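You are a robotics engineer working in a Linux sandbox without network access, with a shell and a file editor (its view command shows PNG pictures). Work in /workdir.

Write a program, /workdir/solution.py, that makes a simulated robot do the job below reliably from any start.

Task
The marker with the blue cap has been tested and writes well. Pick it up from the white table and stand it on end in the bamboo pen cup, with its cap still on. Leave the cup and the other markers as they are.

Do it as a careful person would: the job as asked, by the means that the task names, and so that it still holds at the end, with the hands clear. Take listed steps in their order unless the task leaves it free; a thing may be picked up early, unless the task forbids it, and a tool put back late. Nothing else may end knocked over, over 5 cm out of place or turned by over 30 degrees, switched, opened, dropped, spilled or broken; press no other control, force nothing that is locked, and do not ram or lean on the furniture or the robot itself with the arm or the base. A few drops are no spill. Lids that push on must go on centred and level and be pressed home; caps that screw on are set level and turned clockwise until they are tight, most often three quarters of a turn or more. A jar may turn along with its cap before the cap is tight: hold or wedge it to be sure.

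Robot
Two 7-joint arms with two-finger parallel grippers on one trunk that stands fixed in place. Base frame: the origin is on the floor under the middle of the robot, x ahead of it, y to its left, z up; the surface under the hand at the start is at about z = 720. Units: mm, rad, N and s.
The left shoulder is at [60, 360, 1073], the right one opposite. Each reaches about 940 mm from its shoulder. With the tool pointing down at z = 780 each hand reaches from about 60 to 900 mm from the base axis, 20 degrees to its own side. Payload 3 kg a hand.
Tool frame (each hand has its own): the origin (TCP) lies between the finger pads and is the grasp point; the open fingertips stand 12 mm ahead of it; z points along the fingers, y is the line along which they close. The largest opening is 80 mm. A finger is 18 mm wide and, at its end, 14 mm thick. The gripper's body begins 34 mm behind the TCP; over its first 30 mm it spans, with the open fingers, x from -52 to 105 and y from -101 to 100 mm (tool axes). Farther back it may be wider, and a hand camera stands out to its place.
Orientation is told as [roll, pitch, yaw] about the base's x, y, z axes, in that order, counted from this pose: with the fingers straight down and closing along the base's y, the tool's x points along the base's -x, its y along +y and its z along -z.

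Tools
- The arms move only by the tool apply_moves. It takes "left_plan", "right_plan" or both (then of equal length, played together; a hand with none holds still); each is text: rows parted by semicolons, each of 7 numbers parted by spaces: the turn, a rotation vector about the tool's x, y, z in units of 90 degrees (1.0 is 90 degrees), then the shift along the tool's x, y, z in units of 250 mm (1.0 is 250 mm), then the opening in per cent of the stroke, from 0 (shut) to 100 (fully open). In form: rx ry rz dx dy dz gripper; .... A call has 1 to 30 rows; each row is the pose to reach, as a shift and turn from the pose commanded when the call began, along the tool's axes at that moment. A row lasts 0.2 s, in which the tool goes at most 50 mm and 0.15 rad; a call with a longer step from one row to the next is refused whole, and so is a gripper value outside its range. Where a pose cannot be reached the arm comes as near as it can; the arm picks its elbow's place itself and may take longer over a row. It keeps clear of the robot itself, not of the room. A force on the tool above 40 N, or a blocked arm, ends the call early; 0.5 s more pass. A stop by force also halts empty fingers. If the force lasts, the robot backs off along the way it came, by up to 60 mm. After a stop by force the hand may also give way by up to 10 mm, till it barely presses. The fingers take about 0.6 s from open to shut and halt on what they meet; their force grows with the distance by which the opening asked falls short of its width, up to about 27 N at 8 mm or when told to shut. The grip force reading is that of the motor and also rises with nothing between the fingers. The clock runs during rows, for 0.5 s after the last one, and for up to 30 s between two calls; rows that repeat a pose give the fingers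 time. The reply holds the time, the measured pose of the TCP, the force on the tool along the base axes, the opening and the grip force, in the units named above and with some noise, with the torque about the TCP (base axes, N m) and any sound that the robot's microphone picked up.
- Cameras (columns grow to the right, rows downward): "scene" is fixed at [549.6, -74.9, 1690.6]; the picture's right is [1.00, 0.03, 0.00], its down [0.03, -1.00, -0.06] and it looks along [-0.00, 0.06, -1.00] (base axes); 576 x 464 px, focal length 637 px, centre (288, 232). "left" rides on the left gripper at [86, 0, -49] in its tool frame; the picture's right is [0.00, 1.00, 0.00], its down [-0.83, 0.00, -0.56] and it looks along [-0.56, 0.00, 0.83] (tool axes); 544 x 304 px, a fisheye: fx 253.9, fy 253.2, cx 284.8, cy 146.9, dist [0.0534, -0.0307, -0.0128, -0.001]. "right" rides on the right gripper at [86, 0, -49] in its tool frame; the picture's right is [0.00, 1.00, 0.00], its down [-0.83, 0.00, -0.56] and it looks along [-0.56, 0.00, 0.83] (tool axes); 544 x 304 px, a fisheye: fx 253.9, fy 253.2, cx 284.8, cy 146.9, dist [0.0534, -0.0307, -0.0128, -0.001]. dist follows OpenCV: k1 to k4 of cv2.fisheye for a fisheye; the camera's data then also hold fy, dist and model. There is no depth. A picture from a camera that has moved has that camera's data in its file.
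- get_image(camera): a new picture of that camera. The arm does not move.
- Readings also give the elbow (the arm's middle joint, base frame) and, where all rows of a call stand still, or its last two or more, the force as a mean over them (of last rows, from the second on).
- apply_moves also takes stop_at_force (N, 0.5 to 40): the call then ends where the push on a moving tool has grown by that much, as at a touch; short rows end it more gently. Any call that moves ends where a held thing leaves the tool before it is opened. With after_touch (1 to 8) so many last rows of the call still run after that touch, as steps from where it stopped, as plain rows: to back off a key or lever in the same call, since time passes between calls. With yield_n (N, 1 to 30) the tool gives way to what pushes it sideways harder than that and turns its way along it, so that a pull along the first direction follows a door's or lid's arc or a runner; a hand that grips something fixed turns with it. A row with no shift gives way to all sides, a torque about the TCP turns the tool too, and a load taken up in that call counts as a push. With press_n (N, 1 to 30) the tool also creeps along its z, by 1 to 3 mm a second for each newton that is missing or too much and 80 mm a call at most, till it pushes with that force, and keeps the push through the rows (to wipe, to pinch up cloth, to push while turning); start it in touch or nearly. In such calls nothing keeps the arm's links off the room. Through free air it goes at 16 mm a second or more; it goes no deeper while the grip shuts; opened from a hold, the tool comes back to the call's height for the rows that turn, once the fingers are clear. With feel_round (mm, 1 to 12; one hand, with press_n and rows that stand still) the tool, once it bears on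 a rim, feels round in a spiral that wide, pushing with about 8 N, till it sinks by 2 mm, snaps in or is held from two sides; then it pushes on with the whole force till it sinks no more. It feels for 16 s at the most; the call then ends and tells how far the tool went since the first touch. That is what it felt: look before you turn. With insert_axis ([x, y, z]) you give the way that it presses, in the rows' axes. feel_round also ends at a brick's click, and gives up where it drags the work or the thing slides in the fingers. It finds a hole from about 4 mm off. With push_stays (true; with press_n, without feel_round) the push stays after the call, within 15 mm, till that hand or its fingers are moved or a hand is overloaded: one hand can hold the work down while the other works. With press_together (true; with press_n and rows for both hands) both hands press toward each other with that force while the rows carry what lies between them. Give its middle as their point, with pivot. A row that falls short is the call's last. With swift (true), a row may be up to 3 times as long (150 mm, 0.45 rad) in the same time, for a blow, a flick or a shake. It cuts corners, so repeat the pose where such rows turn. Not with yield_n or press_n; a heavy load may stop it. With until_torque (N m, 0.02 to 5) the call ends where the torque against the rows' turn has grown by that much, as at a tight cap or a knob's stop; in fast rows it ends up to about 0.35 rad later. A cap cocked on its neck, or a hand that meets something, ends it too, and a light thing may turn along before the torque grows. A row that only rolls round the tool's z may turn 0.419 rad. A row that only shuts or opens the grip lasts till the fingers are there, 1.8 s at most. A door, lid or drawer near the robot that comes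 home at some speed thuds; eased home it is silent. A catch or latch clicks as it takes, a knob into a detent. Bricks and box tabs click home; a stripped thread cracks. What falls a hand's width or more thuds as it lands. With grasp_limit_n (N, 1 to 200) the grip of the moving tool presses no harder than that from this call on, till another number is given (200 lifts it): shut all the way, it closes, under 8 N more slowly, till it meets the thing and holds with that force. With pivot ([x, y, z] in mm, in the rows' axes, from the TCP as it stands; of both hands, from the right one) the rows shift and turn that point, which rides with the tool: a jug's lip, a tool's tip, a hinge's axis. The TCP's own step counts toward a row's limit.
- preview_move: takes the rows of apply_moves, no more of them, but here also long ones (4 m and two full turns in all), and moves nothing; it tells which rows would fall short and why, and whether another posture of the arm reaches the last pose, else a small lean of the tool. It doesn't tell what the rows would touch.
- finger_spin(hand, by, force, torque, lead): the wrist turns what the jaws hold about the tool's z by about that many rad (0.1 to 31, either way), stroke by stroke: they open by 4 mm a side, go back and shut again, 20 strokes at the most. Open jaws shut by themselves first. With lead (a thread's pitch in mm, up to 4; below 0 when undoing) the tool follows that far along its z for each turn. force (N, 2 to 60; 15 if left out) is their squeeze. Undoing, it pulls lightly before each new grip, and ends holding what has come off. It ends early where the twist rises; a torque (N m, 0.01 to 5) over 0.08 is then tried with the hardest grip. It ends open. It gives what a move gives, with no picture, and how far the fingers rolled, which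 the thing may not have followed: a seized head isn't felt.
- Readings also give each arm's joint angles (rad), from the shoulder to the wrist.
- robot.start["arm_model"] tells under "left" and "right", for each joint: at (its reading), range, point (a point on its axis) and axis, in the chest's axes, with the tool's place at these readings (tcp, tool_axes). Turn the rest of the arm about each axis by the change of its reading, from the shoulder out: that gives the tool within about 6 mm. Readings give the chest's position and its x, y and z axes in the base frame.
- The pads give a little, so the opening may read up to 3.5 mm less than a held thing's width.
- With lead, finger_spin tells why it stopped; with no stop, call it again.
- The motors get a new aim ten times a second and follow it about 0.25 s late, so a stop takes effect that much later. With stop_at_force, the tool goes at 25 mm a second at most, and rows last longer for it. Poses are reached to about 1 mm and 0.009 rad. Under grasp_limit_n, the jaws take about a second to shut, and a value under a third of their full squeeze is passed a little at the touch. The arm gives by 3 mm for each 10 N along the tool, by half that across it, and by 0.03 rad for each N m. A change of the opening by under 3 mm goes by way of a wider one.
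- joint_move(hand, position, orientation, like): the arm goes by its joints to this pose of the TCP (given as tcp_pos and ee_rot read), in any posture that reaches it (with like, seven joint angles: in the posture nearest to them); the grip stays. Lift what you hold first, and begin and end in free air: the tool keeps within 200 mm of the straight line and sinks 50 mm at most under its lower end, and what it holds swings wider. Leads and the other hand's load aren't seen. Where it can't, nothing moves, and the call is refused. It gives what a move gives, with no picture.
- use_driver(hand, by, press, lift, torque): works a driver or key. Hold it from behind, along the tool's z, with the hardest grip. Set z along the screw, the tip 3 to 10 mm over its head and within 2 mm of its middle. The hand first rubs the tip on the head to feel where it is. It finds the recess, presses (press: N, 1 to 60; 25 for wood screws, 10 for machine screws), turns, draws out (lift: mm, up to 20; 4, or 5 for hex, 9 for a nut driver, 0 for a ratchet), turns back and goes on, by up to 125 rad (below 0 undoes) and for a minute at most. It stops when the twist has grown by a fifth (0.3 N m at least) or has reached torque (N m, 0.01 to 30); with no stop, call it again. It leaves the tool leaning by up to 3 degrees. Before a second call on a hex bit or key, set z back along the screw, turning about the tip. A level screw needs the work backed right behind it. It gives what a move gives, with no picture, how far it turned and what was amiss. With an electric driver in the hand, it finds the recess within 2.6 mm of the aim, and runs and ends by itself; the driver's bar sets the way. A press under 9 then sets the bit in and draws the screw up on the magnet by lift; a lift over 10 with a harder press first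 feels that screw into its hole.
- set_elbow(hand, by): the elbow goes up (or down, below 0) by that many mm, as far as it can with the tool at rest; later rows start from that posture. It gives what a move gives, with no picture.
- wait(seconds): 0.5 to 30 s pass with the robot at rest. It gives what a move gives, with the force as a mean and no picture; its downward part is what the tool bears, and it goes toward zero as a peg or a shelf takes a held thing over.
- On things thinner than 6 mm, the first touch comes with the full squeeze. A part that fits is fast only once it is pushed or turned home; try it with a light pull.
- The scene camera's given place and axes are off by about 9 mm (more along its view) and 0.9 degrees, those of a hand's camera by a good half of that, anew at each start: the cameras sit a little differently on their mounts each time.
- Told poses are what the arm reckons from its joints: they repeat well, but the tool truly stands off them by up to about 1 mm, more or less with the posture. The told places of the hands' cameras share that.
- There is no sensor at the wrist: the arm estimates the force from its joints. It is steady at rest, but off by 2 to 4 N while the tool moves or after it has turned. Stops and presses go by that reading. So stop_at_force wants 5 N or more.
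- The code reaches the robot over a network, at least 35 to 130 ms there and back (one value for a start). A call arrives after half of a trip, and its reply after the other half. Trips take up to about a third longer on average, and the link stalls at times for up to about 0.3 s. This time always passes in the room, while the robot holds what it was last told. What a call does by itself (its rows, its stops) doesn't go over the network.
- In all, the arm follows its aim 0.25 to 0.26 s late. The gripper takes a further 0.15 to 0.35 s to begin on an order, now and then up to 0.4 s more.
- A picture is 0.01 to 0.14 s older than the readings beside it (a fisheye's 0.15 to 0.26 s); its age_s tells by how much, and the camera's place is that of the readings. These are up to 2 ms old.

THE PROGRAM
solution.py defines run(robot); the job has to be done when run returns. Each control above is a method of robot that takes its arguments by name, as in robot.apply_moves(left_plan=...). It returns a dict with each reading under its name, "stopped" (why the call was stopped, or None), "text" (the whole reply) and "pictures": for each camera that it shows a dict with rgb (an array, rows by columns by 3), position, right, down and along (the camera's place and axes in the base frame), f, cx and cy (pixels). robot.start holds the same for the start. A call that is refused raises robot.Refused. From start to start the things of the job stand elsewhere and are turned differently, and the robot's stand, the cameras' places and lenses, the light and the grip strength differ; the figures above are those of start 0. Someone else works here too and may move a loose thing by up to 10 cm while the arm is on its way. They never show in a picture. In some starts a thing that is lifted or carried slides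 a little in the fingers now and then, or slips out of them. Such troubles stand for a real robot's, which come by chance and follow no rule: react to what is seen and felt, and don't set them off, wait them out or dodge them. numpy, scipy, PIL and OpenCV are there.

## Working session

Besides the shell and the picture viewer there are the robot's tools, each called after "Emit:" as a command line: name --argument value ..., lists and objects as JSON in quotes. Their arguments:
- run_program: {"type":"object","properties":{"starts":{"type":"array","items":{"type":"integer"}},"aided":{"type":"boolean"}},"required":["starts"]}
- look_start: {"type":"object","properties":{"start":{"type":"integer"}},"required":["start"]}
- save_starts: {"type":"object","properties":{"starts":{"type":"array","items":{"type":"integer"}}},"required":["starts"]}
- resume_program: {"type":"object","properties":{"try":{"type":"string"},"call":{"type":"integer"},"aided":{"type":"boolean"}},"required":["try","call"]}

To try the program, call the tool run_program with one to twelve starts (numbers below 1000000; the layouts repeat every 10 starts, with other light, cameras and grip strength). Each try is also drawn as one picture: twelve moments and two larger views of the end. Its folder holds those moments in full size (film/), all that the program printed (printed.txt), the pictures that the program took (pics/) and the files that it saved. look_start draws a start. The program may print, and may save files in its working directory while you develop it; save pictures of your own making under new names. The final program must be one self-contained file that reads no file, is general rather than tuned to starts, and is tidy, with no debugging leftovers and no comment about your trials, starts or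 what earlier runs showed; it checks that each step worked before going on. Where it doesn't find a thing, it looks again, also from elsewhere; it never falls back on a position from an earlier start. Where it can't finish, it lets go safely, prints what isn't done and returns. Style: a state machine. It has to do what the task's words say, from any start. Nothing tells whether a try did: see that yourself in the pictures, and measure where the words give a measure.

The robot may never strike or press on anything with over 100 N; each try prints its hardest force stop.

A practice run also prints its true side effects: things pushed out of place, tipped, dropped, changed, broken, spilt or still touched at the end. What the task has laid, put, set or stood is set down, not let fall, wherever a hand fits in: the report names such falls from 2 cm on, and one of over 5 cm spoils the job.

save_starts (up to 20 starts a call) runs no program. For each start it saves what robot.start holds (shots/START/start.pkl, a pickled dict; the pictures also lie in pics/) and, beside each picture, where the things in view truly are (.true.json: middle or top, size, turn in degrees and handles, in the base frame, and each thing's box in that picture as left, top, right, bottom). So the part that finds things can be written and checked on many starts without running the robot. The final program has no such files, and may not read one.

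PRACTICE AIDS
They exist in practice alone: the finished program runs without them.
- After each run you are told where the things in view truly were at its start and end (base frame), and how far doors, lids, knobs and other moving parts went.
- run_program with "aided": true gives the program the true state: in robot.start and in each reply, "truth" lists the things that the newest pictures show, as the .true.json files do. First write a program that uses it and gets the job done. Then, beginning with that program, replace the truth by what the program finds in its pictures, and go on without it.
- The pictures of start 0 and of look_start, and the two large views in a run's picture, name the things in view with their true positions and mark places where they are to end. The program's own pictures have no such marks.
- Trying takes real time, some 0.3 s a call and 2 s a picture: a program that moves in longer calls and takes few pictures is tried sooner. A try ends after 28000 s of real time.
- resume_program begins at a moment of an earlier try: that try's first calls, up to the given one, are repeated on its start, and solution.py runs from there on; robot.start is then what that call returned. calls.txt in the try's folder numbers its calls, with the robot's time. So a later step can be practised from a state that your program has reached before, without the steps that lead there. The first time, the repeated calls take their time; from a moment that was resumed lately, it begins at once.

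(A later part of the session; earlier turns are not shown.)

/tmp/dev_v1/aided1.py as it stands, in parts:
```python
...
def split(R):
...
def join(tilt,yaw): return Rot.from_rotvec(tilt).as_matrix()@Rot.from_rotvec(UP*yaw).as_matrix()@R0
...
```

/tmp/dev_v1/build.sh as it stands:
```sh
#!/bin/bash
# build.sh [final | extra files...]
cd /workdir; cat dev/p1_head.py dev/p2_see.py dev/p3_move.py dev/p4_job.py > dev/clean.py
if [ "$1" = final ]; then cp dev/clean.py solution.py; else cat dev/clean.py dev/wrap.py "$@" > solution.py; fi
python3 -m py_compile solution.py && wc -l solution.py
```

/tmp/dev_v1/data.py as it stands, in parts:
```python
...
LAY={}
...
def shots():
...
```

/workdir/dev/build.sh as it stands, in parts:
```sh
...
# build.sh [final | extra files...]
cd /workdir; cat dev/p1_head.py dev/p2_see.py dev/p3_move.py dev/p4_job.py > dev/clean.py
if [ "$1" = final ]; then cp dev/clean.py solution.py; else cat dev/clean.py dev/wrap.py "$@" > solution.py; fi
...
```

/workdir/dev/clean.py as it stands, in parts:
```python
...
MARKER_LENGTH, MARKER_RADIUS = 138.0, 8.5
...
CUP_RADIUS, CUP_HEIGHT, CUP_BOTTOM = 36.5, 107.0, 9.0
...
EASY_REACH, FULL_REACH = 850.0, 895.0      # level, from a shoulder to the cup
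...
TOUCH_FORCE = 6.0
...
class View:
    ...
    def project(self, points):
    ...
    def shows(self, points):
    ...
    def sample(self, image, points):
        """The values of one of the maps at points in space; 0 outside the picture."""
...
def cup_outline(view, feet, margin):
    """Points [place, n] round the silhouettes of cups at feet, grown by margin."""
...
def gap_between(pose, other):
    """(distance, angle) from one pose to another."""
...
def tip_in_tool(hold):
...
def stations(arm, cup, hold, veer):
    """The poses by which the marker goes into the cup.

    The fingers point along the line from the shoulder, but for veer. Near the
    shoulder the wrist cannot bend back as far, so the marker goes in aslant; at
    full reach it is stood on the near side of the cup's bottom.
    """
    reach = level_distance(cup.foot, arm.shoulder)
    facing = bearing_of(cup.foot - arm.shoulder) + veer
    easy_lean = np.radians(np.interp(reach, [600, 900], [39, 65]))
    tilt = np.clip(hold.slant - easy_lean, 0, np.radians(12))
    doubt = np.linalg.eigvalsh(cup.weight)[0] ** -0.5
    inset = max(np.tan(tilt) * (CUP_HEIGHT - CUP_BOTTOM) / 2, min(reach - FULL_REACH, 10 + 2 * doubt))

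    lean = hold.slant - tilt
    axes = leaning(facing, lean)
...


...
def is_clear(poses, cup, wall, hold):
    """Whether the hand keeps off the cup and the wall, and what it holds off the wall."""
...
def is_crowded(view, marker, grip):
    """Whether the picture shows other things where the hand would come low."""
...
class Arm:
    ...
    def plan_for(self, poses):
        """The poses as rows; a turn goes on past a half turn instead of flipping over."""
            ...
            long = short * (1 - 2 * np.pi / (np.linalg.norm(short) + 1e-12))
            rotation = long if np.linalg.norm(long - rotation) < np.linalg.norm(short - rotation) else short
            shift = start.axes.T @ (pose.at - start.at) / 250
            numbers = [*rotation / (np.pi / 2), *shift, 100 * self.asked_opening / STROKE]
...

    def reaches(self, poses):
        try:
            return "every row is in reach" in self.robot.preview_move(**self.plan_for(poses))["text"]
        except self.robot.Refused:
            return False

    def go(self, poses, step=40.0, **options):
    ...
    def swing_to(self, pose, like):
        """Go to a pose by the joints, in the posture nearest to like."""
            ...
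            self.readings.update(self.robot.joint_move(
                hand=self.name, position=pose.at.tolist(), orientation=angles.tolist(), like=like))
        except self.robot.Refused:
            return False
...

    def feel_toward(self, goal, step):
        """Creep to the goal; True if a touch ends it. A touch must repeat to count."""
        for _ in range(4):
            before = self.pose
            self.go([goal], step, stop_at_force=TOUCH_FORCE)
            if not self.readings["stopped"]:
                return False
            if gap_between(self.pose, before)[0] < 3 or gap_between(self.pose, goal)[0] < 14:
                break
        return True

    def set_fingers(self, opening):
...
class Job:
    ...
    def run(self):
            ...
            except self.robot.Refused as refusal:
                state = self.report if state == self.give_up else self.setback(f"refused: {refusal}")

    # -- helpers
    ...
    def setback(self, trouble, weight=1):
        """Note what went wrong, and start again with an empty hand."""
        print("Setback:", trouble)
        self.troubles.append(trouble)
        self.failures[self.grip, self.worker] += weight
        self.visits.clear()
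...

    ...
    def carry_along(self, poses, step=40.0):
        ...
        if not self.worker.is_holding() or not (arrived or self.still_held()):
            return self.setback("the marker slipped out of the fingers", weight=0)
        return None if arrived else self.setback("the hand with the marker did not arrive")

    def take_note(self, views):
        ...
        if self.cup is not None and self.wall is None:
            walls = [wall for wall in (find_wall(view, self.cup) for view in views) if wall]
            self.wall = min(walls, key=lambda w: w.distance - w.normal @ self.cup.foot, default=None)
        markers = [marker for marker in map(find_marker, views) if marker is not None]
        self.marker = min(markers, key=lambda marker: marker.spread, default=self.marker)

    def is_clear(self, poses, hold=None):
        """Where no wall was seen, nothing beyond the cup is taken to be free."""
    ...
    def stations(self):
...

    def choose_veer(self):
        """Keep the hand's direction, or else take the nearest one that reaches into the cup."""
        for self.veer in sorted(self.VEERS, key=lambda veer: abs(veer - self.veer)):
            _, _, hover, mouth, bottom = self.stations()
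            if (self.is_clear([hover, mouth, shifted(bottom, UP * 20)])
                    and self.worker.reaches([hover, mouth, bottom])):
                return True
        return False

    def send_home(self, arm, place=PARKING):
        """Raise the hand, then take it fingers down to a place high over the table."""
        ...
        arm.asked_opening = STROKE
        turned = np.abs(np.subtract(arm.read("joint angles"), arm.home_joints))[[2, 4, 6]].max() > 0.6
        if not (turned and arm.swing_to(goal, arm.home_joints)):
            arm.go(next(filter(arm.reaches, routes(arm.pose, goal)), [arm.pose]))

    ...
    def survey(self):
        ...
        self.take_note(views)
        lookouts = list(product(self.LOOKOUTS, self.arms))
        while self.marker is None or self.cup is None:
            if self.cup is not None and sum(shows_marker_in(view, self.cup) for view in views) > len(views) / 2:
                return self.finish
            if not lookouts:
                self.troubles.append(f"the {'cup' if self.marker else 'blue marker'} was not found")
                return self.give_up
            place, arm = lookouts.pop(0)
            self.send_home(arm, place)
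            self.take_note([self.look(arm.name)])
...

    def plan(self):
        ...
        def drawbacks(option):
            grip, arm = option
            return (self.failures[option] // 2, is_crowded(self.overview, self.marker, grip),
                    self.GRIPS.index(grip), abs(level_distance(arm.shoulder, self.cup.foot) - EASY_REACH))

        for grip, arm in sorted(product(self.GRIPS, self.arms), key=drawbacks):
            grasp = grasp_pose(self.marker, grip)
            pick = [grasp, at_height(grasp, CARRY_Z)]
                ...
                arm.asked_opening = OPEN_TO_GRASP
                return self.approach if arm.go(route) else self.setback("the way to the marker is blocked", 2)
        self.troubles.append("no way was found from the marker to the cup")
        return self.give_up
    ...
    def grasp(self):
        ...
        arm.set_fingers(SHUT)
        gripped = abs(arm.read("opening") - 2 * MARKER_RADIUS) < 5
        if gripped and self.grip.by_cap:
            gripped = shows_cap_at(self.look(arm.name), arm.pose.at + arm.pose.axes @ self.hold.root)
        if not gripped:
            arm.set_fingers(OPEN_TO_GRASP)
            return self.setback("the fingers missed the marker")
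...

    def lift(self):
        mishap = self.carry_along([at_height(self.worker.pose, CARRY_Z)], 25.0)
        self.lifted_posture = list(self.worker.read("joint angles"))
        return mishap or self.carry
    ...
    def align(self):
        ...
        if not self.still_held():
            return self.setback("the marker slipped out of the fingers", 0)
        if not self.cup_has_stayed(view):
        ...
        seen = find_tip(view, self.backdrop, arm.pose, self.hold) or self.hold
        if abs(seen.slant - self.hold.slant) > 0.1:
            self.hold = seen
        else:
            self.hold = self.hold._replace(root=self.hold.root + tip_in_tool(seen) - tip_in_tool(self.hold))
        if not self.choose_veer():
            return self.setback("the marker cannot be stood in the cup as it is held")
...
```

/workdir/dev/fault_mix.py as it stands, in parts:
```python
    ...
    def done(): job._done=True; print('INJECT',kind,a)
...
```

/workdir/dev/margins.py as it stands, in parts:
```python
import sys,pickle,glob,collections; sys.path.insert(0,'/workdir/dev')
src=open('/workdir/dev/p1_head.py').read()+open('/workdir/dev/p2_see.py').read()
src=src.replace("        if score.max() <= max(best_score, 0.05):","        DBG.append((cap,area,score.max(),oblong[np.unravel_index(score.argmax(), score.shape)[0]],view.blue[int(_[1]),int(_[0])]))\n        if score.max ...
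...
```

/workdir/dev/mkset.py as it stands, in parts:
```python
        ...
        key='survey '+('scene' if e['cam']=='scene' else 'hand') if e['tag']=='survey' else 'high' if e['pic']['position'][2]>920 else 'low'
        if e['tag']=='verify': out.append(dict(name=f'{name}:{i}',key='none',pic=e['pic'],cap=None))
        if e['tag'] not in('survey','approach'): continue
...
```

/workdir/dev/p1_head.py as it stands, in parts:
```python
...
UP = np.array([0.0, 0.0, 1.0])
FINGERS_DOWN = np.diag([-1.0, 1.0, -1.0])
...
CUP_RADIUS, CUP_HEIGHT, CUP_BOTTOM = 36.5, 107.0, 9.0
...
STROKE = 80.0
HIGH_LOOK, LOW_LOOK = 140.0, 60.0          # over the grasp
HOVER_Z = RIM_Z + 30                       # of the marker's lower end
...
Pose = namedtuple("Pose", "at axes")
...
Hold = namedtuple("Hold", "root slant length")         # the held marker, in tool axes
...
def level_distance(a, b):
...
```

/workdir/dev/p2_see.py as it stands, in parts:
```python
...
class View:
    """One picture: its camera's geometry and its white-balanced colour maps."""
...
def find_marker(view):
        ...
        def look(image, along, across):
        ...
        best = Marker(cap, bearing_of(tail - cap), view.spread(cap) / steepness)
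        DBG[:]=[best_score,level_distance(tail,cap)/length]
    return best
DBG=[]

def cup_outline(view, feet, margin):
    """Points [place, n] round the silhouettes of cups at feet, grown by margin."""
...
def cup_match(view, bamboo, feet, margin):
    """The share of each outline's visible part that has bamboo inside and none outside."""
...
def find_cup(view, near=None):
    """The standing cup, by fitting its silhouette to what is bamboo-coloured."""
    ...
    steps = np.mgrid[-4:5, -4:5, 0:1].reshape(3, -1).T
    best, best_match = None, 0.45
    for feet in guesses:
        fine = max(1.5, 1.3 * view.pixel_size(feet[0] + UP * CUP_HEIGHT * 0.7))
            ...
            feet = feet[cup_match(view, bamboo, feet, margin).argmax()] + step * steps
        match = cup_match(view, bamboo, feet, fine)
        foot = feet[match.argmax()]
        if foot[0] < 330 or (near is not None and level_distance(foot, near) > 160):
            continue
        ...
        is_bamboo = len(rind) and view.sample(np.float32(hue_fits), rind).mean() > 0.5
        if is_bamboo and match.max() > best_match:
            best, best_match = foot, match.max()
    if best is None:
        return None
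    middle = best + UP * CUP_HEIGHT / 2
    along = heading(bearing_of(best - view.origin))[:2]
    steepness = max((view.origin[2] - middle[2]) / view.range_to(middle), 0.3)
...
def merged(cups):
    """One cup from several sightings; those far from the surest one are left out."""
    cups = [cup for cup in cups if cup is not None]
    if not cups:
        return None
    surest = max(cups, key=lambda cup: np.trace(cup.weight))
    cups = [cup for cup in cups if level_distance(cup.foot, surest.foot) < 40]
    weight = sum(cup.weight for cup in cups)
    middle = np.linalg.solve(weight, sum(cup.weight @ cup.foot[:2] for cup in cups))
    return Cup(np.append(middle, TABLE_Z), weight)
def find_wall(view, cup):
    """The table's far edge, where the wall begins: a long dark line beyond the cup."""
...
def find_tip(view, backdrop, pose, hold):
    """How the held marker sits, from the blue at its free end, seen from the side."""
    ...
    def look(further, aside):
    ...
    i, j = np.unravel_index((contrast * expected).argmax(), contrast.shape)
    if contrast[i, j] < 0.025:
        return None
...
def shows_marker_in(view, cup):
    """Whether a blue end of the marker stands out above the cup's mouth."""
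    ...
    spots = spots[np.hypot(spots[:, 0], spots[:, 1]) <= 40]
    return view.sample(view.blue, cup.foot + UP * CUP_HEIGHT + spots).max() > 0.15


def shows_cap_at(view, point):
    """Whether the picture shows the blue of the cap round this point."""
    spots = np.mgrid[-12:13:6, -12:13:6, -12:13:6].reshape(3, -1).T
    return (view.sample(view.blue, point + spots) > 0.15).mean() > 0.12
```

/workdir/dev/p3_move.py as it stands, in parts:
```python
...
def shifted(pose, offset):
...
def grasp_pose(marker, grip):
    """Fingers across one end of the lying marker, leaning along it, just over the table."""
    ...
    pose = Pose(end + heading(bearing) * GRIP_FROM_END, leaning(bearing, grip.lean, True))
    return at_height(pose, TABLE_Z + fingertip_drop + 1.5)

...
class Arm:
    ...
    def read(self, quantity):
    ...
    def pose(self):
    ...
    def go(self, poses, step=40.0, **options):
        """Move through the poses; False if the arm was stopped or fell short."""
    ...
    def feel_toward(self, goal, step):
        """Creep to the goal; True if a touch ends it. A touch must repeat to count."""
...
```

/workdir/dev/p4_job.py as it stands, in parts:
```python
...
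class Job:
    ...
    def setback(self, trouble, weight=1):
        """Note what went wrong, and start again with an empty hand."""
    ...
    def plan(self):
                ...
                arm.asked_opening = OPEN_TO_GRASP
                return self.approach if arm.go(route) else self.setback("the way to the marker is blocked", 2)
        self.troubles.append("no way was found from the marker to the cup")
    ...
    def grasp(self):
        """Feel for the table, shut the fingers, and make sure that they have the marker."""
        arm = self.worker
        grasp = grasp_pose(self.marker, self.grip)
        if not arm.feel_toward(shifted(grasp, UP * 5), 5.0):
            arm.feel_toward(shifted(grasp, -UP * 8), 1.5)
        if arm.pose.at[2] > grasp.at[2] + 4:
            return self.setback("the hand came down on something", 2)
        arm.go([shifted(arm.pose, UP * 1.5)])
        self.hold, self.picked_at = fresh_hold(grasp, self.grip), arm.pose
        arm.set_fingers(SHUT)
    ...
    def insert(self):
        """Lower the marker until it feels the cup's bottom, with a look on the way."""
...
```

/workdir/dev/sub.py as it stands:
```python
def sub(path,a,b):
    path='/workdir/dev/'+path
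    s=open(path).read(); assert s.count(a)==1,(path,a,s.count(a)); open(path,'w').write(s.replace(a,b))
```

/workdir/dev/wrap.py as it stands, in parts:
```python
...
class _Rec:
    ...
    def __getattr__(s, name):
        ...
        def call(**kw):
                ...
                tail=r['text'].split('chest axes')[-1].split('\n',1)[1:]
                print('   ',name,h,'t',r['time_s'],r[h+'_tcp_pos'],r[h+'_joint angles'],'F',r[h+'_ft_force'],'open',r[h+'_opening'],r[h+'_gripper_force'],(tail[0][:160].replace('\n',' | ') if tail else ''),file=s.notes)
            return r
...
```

View /tmp/s.png

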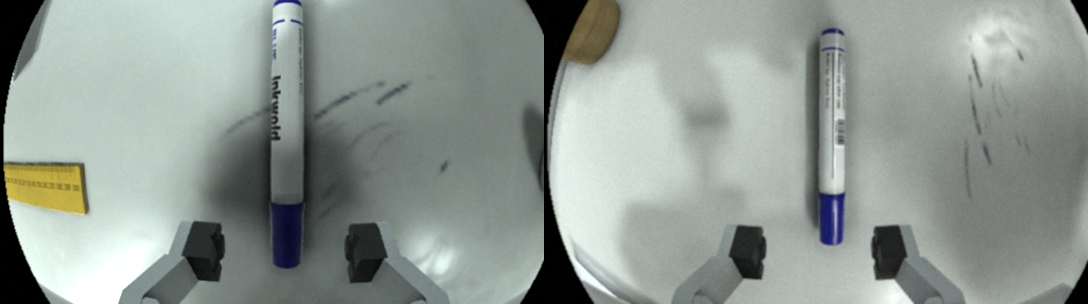

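```bash
cd /workdir/dev; cat > /tmp/e.py <<'E'
import sys; sys.path.insert(0,'/workdir/dev')
from sub import sub
sub('p2_see.py',"        DBG[:]=[best_score,level_distance(tail,cap)/length]\n","")
sub('p2_see.py',"    return best\nDBG=[]\n\n","    return best\n\n\n")
sub('p1_head.py',"140.0, 60.0 ","150.0, 80.0 ")
sub('p3_move.py',"TABLE_Z + fingertip_drop + 1.5)","TABLE_Z + fingertip_drop + 2)")
sub('p4_job.py','''        """Feel for the table, shut the fingers, and make sure that they have the marker."""
        arm = self.worker
        grasp = grasp_pose(self.marker, self.grip)
        if not arm.feel_toward(shifted(grasp, UP * 5), 5.0):
            arm.feel_toward(shifted(grasp, -UP * 8), 1.5)
        if arm.pose.at[2] > grasp.at[2] + 4:
            return self.setback("the hand came down on something", 2)
        arm.go([shifted(arm.pose, UP * 1.5)])
''','''        """Come down gently, shut the fingers, and make sure that they have the marker."""
        arm = self.worker
        grasp = grasp_pose(self.marker, self.grip)
        if not arm.feel_toward(shifted(grasp, UP * 20), 5.0):
            arm.feel_toward(grasp, 1.5)
        if arm.pose.at[2] > grasp.at[2] + 4:
            return self.setback("the hand came down on something", 2)
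''')
E
python3 /tmp/e.py; ./build.sh; cat > margins2.py <<'E'
import sys,pickle,glob,collections; sys.path.insert(0,'/workdir/dev')
src=open('/workdir/dev/p1_head.py').read()+open('/workdir/dev/p2_see.py').read()+open('/workdir/dev/p3_move.py').read()
src=src.replace("    middle = best + UP * CUP_HEIGHT / 2\n","    DBG[:]=[best_match]\n    middle = best + UP * CUP_HEIGHT / 2\n").replace(".max() > 0.15\n",".max()\n").replace(".mean() > 0.12",".mean()").replace("    if contrast[i, j] < 0.025:","    DBG[:]=[contrast[i,j]]\n    if contrast[i, j] < 0.025:")
DBG=[0]; exec(src)
from data import LAY
np.set_printoptions(precision=2,suppress=True,linewidth=200)
R=collections.defaultdict(list)
for f in sorted(sum((glob.glob(f'/workdir/runs/{p}/log.pkl') for p in sys.argv[1:]),[])):
    name=f.split('/')[-2]; s=int(name.split('start')[1]); L=pickle.load(open(f,'rb')); near=np.array([*LAY[s%10][1][:2],720.]); ref=None
    for i,e in enumerate(L):
        role='scene' if e['cam']=='scene' else 'work' if e['cam']==e['work'] else 'watch'; tag=e['tag']; nm=f'{name}:{i}'
        if tag=='approach' or (tag=='survey' and role!='scene'): continue
        v=View(e['pic'])
        if e['work']: r=e['read']; w=e['work']; pose=Pose(np.array(r[w+'_tcp_pos']),Rotation.from_euler('xyz',r[w+'_ee_rot']).as_matrix()@FINGERS_DOWN)
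        if tag=='grasp': R['cap at'].append((shows_cap_at(v,pose.at+pose.axes@e['hold'][0]),nm)); continue
        c=find_cup(v,None if tag=='survey' else near); R[f'match {tag} {role}'].append((DBG[0] if c else 0,nm))
        if c is None: continue
        if role=='watch' and tag=='stage': ref=c.foot; back=v; R['-empty in'].append((-shows_marker_in(v,c),nm))
        if role=='watch' and tag in('align','insert'): R['-stayed '+tag].append((-level_distance(c.foot,ref),nm))
        if tag=='align': find_tip(v,back,pose,Hold(*e['hold'])); R['tip'].append((DBG[0],nm))
        if tag=='verify': R['in '+role].append((shows_marker_in(v,c),nm))
for k,v in R.items():
    v.sort(); print(k,len(v),np.array([x[0] for x in v[:4]]),'median',round(float(np.median([x[0] for x in v])),2),[x[1] for x in v[:2]])
E
python3 margins2.py '009_*' '01*'
```

```text
917 solution.py
match survey scene 60 [0.78 0.8  0.83 0.85] median 0.93 ['013_start40:0', '014_start68:0']
cap at 37 [0.26 0.33 0.34 0.34] median 0.42 ['014_start61:10', '012_start31:11']
match carry scene 40 [0.   0.   0.67 0.74] median 0.91 ['012_start34:11', '014_start68:15']
match carry watch 40 [0 0 0 0] median 0.74 ['012_start35:15', '012_start35:7']
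match stage work 72 [0.61 0.62 0.64 0.66] median 0.93 ['012_start37:9', '012_start37:8']
match stage watch 36 [0.58 0.62 0.63 0.64] median 0.92 ['012_start32:10', '012_start39:17']
-empty in 36 [-0.06 -0.05 -0.05 -0.05] median -0.03 ['012_start31:33', '014_start64:23']
match align watch 70 [0.59 0.6  0.61 0.62] median 0.9 ['012_start32:11', '012_start32:12']
-stayed align 70 [-3.89 -3.63 -3.34 -2.25] median -0.85 ['012_start34:17', '012_start34:16']
tip 70 [0.01 0.02 0.05 0.07] median 0.26 ['012_start36:11', '012_start31:23']
match insert watch 30 [0.55 0.61 0.62 0.72] median 0.81 ['012_start32:13', '013_start39:13']
-stayed insert 30 [-2.44 -2.24 -2.09 -1.89] median -1.18 ['013_start47:13', '012_start36:31']
match verify work 27 [0.63 0.64 0.76 0.76] median 0.84 ['013_start48:14', '013_start50:14']
in work 27 [0.85 0.9  0.92 0.99] median 1.13 ['012_start34:20', '012_start39:22']
match verify watch 27 [0.62 0.62 0.7  0.73] median 0.84 ['012_start39:21', '013_start39:14']
in watch 27 [0.48 0.81 0.88 0.97] median 1.09 ['012_start31:38', '012_start34:19']
```

```bash
cd /workdir; cat > /tmp/a.py <<'E'
import sys,pickle; sys.path.insert(0,'/workdir/dev')
from clean import *
from PIL import Image
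rows=[]
for r,i in (('012_start32',13),('013_start39',13),('013_start48',14)):
    e=pickle.load(open(f'/workdir/runs/{r}/log.pkl','rb'))[i]; v=View(e['pic']); c=find_cup(v)
    bamboo = np.clip(v.yellow / 0.16 - 0.4, 0, 1) * np.clip((0.8 - v.yellow) / 0.2, 0, 1)
    rind=cup_outline(v,c.foot[None],-6.); ok=v.shows(rind)
    print(r,'yellow',np.percentile(v.sample(v.yellow,rind)[ok],[10,50,90]).round(2),'warm',np.percentile(v.sample(v.warm,rind)[ok],[10,50,90]).round(2))
    x=e['pic']['rgb']; x=np.clip(x*(210/np.percentile(x,90)),0,255).astype('uint8'); b=np.dstack([np.uint8(bamboo*255)]*3)
    for p in v.project(cup_outline(v,c.foot[None],0.))[0]: cv2.circle(b,tuple(int(k) for k in p),1,(255,0,0),-1)
    rows.append(np.vstack([x,b]))
Image.fromarray(np.hstack(rows)).save('/tmp/s.png')
E
python3 /tmp/a.py
```

```text
012_start32 yellow [0.03 0.3  0.34] warm [0.02 0.11 0.14]
013_start39 yellow [0.03 0.3  0.35] warm [0.02 0.12 0.16]
013_start48 yellow [0.1  0.32 0.36] warm [0.05 0.15 0.17]
```

View /tmp/s.png

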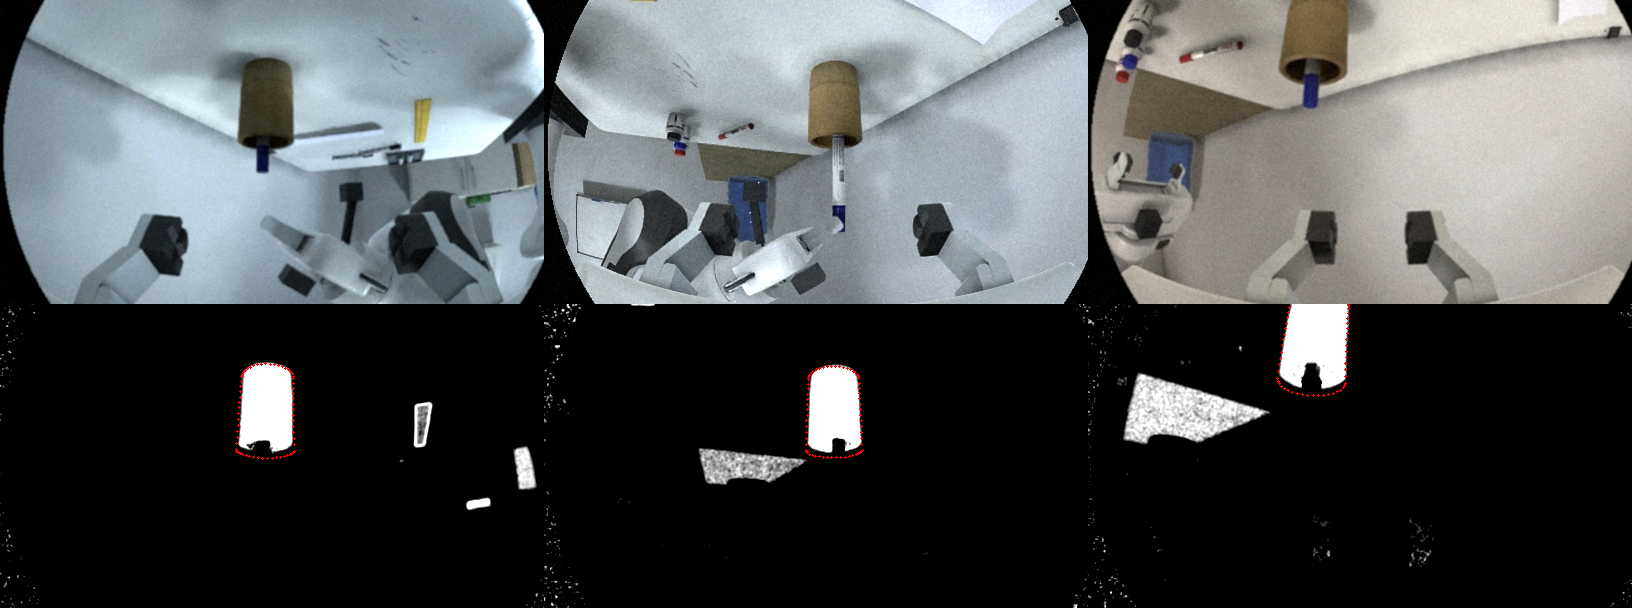

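```bash
cd /workdir/dev; cat > /tmp/e.py <<'E'
import sys; sys.path.insert(0,'/workdir/dev')
from sub import sub
sub('p2_see.py','''        match = cup_match(view, bamboo, feet, fine)
        foot = feet[match.argmax()]
''','''        foot = feet[cup_match(view, bamboo, feet, fine).argmax()]
        match = np.mean([cup_match(view, bamboo, foot[None], margin) for margin in (fine, 5)])
''')
sub('p2_see.py','''        if is_bamboo and match.max() > best_match:
            best, best_match = foot, match.max()
''','''        if is_bamboo and match > best_match:
            best, best_match = foot, match
''')
E
python3 /tmp/e.py; ./build.sh; python3 margins2.py '009_*' '01*' | grep match; cat > /tmp/a.py <<'E'
import sys,pickle,glob; sys.path.insert(0,'/workdir/dev')
src=open('/workdir/dev/p1_head.py').read()+open('/workdir/dev/p2_see.py').read()
src=src.replace("        if is_bamboo and match > best_match:","        if is_bamboo: DBG.append((match,foot))\n        if is_bamboo and match > best_match:")
DBG=[]; exec(src)
from data import *
F=[]
def items():
    for e in shots(): yield e['name']+e['cam'],e['pic'],e['cup']
    for f in sorted(glob.glob('/workdir/runs/01[34]*/log.pkl')):
        name=f.split('/')[-2]; s=int(name.split('start')[1])
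        for i,e in enumerate(pickle.load(open(f,'rb'))[:24]): yield f"{name}:{i} {e['tag']}",e['pic'],LAY[s%10][1]
n=0
for name,pic,cup in items():
    DBG.clear(); c=find_cup(View(pic)); n+=1
    F+=[(round(float(m),2),name,foot.round()[:2],round(level_distance(foot,cup)),c is not None and level_distance(c.foot,cup)>40) for m,foot in DBG if level_distance(foot,cup)>40]
print(n); 
for f in sorted(F,key=lambda f:-f[0])[:10]: print(f)
E
python3 /tmp/a.py
```

```text
917 solution.py
match survey scene 60 [0.84 0.89 0.89 0.89] median 0.95 ['012_start30:14', '013_start40:0']
match carry scene 40 [0.   0.   0.71 0.76] median 0.95 ['012_start34:11', '014_start68:15']
match carry watch 40 [0 0 0 0] median 0.79 ['012_start35:15', '012_start35:7']
match stage work 72 [0.64 0.66 0.75 0.76] median 0.96 ['012_start37:9', '012_start37:8']
match stage watch 36 [0.74 0.75 0.75 0.76] median 0.95 ['012_start32:10', '012_start39:17']
match align watch 70 [0.74 0.75 0.75 0.75] median 0.95 ['013_start39:11', '012_start39:19']
match insert watch 30 [0.68 0.73 0.73 0.8 ] median 0.86 ['012_start32:13', '012_start39:20']
match verify work 27 [0.73 0.73 0.81 0.81] median 0.87 ['013_start50:14', '013_start48:14']
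match verify watch 27 [0.73 0.73 0.79 0.81] median 0.88 ['013_start39:14', '012_start39:21']
513
(0.55, 's209scene', array([ 921., -516.]), 583, np.False_)
(0.54, 's207left', array([ 571., -431.]), 589, np.False_)
(0.54, '013_start47:1 survey', array([ 573., -439.]), 596, np.False_)
(0.53, 's207left', array([ 572., -432.]), 590, np.False_)
(0.53, 's207left', array([ 571., -432.]), 590, np.False_)
(0.53, 's215left', array([ 564., -484.]), 578, np.True_)
(0.53, 's215left', array([ 562., -483.]), 578, np.True_)
(0.53, '013_start47:1 survey', array([ 576., -438.]), 595, np.False_)
(0.52, 's215left', array([ 564., -485.]), 579, np.True_)
(0.5, 's11right', array([ 423., -437.]), 675, np.False_)
```

```bash
cd /workdir; cat > dev/stops.py <<'E'
import glob,re,sys,collections
for f in sorted(sum((glob.glob(f'/workdir/runs/{p}/notes.txt') for p in sys.argv[1:]),[])):
    st=None; out=[]
    for l in open(f):
        m=re.match(r'([A-Z_]+) \|',l)
        if m: st=m.group(1)
        elif 'stopped in' in l: out.append(f"{st[:3]}:{float(re.search(r'\[([^\]]*)\]',l).group(1).split(',')[2]):.0f}/r{re.search(r'in row (\d+)',l).group(1)}")
        elif l.startswith('    apply') and st=='RELEASE' and not any(o[0]=='=' for o in out[-1:]): out.append('='+re.search(r'\[([^\]]*)\]',l).group(1).split(',')[2].strip())
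    print(f.split('/')[-2][4:],' '.join(o for o in out if not o.startswith('GRA:735') and not o.startswith('GRA:736')))
E
python3 dev/stops.py '009_*' '01[0134]_*'
```

```text
start0 
start1 
start2 
start3 
start0 
start5 
start8 
start4 
start7 
start39 INS:860/r20 INS:860/r5 =859.0
start40 INS:852/r12 INS:852/r4 =851.5
start41 INS:850/r14 INS:850/r4 =849.8
start42 INS:855/r12 INS:855/r4 =854.5
start43 INS:852/r13 INS:852/r3 =852.3
start44 INS:848/r15 INS:848/r3 =848.0
start45 INS:846/r17 INS:846/r5 =846.1
start46 INS:852/r13 INS:852/r4 =851.8
start47 INS:845/r11 =844.8
start48 INS:842/r15 =842.0
start49 INS:850/r18 INS:850/r4 =849.3
start50 INS:846/r11 INS:846/r4 =844.9
start60 INS:848/r14 INS:848/r4 =847.5
start61 GRA:751/r12 INS:848/r13 INS:848/r4 =847.7
start62 GRA:734/r9 INS:850/r15 INS:850/r4 =849.4
start63 INS:850/r17 INS:850/r4 =849.5
start64 INS:860/r17 INS:860/r4 =859.3
start65 GRA:734/r10 INS:848/r16 INS:848/r4 =848.0
start66 
start67 INS:952/r9 INS:952/r3 INS:854/r16 INS:854/r4 =854.0
start68 INS:850/r15 INS:850/r4 =849.2
start69 
```

```bash
cd /workdir/dev; cat > /tmp/e.py <<'E'
import sys; sys.path.insert(0,'/workdir/dev')
from sub import sub
sub('p2_see.py',"    best, best_match = None, 0.45\n","    best, best_match = None, 0.6 if near is None else 0.45\n")
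sub('p2_see.py','''    """One cup from several sightings; those far from the surest one are left out."""
    cups = [cup for cup in cups if cup is not None]
    if not cups:
        return None
    surest = max(cups, key=lambda cup: np.trace(cup.weight))
    cups = [cup for cup in cups if level_distance(cup.foot, surest.foot) < 40]
    weight = sum(cup.weight for cup in cups)
''','''    """One cup from the largest group of sightings that agree."""
    cups = [cup for cup in cups if cup is not None]
    if not cups:
        return None
    groups = [[cup for cup in cups if level_distance(cup.foot, seed.foot) < 40] for seed in cups]
    cups = max(groups, key=lambda group: (len(group), sum(np.trace(cup.weight) for cup in group)))
    weight = sum(cup.weight for cup in cups)
''')
sub('p3_move.py','''        for _ in range(4):
            before = self.pose
            self.go([goal], step, stop_at_force=TOUCH_FORCE)
            if not self.readings["stopped"]:
                return False
            if gap_between(self.pose, before)[0] < 3 or gap_between(self.pose, goal)[0] < 14:
                break
        return True
''','''        last_stop = None
        for _ in range(5):
            self.go([goal], step, stop_at_force=TOUCH_FORCE)
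            if not self.readings["stopped"]:
                return False
            if last_stop is not None and gap_between(self.pose, last_stop)[0] < 3:
                break
            last_stop = self.pose
        return True
''')
sub('p3_move.py','''    inset = max(np.tan(tilt) * (CUP_HEIGHT - CUP_BOTTOM) / 2, min(reach - FULL_REACH, 10 + 2 * doubt))
''','''    inset = max(np.tan(tilt) * (CUP_HEIGHT - CUP_BOTTOM) / 2,
                min(reach - FULL_REACH, 10 + 2 * doubt))
''')
sub('p3_move.py','''            rotation = long if np.linalg.norm(long - rotation) < np.linalg.norm(short - rotation) else short
''','''            rotation = (short, long)[np.linalg.norm([short, long] - rotation, axis=1).argmin()]
''')
sub('p3_move.py','''            return "every row is in reach" in self.robot.preview_move(**self.plan_for(poses))["text"]
        except self.robot.Refused:
            return False
''','''            reply = self.robot.preview_move(**self.plan_for(poses))
        except self.robot.Refused:
            return False
        return "every row is in reach" in reply["text"]
''')
sub('p3_move.py','''                hand=self.name, position=pose.at.tolist(), orientation=angles.tolist(), like=like))
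''','''                hand=self.name, position=pose.at.tolist(), orientation=angles.tolist(), like=like))
''')
sub('p4_job.py','''                state = self.report if state == self.give_up else self.setback(f"refused: {refusal}")
''','''                giving_up = state == self.give_up
                state = self.report if giving_up else self.setback(f"refused: {refusal}")
''')
sub('p4_job.py','''            walls = [wall for wall in (find_wall(view, self.cup) for view in views) if wall]
            self.wall = min(walls, key=lambda w: w.distance - w.normal @ self.cup.foot, default=None)
''','''            walls = filter(None, (find_wall(view, self.cup) for view in views))
            self.wall = min(walls, key=lambda wall: wall.distance - wall.normal @ self.cup.foot,
                            default=None)
''')
sub('p4_job.py','''    def choose_veer(self):
        """Keep the hand's direction, or else take the nearest one that reaches into the cup."""
        for self.veer in sorted(self.VEERS, key=lambda veer: abs(veer - self.veer)):
            _, _, hover, mouth, bottom = self.stations()
            if (self.is_clear([hover, mouth, shifted(bottom, UP * 20)])
                    and self.worker.reaches([hover, mouth, bottom])):
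                return True
        return False
''','''    def choose_veer(self):
        """Keep the hand's direction, or else take the nearest one that reaches into the cup."""
        for veer in sorted(self.VEERS, key=lambda veer: abs(veer - self.veer)):
            _, _, hover, mouth, bottom = stations(self.worker, self.cup, self.hold, veer)
            if (self.is_clear([hover, mouth, shifted(bottom, UP * 20)])
                    and self.worker.reaches([hover, mouth, bottom])):
                self.veer = veer
                return True
        return False
''')
sub('p4_job.py','''        turned = np.abs(np.subtract(arm.read("joint angles"), arm.home_joints))[[2, 4, 6]].max() > 0.6
        if not (turned and arm.swing_to(goal, arm.home_joints)):
''','''        twists = np.subtract(arm.read("joint angles"), arm.home_joints)[[2, 4, 6]]
        if not (np.abs(twists).max() > 0.6 and arm.swing_to(goal, arm.home_joints)):
''')
sub('p4_job.py','''        lookouts = list(product(self.LOOKOUTS, self.arms))
        while self.marker is None or self.cup is None:
            if self.cup is not None and sum(shows_marker_in(view, self.cup) for view in views) > len(views) / 2:
                return self.finish
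            if not lookouts:
                self.troubles.append(f"the {'cup' if self.marker else 'blue marker'} was not found")
                return self.give_up
''','''        lookouts = list(product(self.LOOKOUTS, self.arms))
        while self.marker is None or self.cup is None:
            if self.cup and sum(shows_marker_in(view, self.cup) for view in views) >= 2:
                return self.finish
            if not lookouts:
                missing = "cup" if self.cup is None else "marker"
                self.troubles.append(f"the {missing} was not found")
                return self.give_up
''')
sub('p4_job.py','''            return (self.failures[option] // 2, is_crowded(self.overview, self.marker, grip),
                    self.GRIPS.index(grip), abs(level_distance(arm.shoulder, self.cup.foot) - EASY_REACH))
''','''            return (self.failures[option] // 2,
                    is_crowded(self.overview, self.marker, grip),
                    self.GRIPS.index(grip),
                    abs(level_distance(arm.shoulder, self.cup.foot) - EASY_REACH))
''')
sub('p4_job.py','''                return self.approach if arm.go(route) else self.setback("the way to the marker is blocked", 2)
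''','''                if not arm.go(route):
                    return self.setback("the way to the marker is blocked", 2)
                return self.approach
''')
sub('p4_job.py','''        gripped = abs(arm.read("opening") - 2 * MARKER_RADIUS) < 5
        if gripped and self.grip.by_cap:
            gripped = shows_cap_at(self.look(arm.name), arm.pose.at + arm.pose.axes @ self.hold.root)
''','''        gripped = abs(arm.read("opening") - 2 * MARKER_RADIUS) < 5
        if gripped and self.grip.by_cap:
            between_fingers = arm.pose.at + arm.pose.axes @ self.hold.root
            gripped = shows_cap_at(self.look(arm.name), between_fingers)
''')
sub('p4_job.py','''        if abs(seen.slant - self.hold.slant) > 0.1:
            self.hold = seen
        else:
            self.hold = self.hold._replace(root=self.hold.root + tip_in_tool(seen) - tip_in_tool(self.hold))
''','''        if abs(seen.slant - self.hold.slant) > 0.1:     # it has turned between the fingers
            self.hold = seen
        else:
            slide = tip_in_tool(seen) - tip_in_tool(self.hold)
            self.hold = self.hold._replace(root=self.hold.root + slide)
''')
sub('p4_job.py','''    def lift(self):
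        mishap''','''    def lift(self):
        """Take the marker straight up."""
        mishap''')
sub('p4_job.py','''        """Note what went wrong, and start again with an empty hand."""''','''        """Note what went wrong, and start again with an empty hand.

        The weight is how much it counts against the present grip and arm.
        """''')
sub('p4_job.py','''slipped out of the fingers", weight=0)''','''slipped out of the fingers", 0)''')
E
python3 /tmp/e.py; cat >> fault_mix.py <<'E'
    if kind=='shake' and n=='carry':
        p=arm.pose; arm.go([p]*4,grasp_limit_n=1)
        for _ in range(a[0]): arm.go([shifted(p,-UP*a[1]),shifted(p,-UP*a[1]),p,p],140,swift=True)
        arm.go([p]*4,grasp_limit_n=200); done()
E
cat > plan.py <<'E'
PLAN=[('shake',1,60),('shake',3,90),('giveup','align'),('shake',6,100),('grasp',0,22),('shake',2,100),('cup','stage',-60,60),('grip',1),('cup','align',40,-70),('blind',)]
E
./build.sh dev/fault_mix.py dev/plan.py; awk 'length>100{print FILENAME": "FNR": "length}' clean.py; python3 -m pyflakes clean.py 2>&1 | head
```

```text
972 solution.py
python3.13: No module named pyflakes
```

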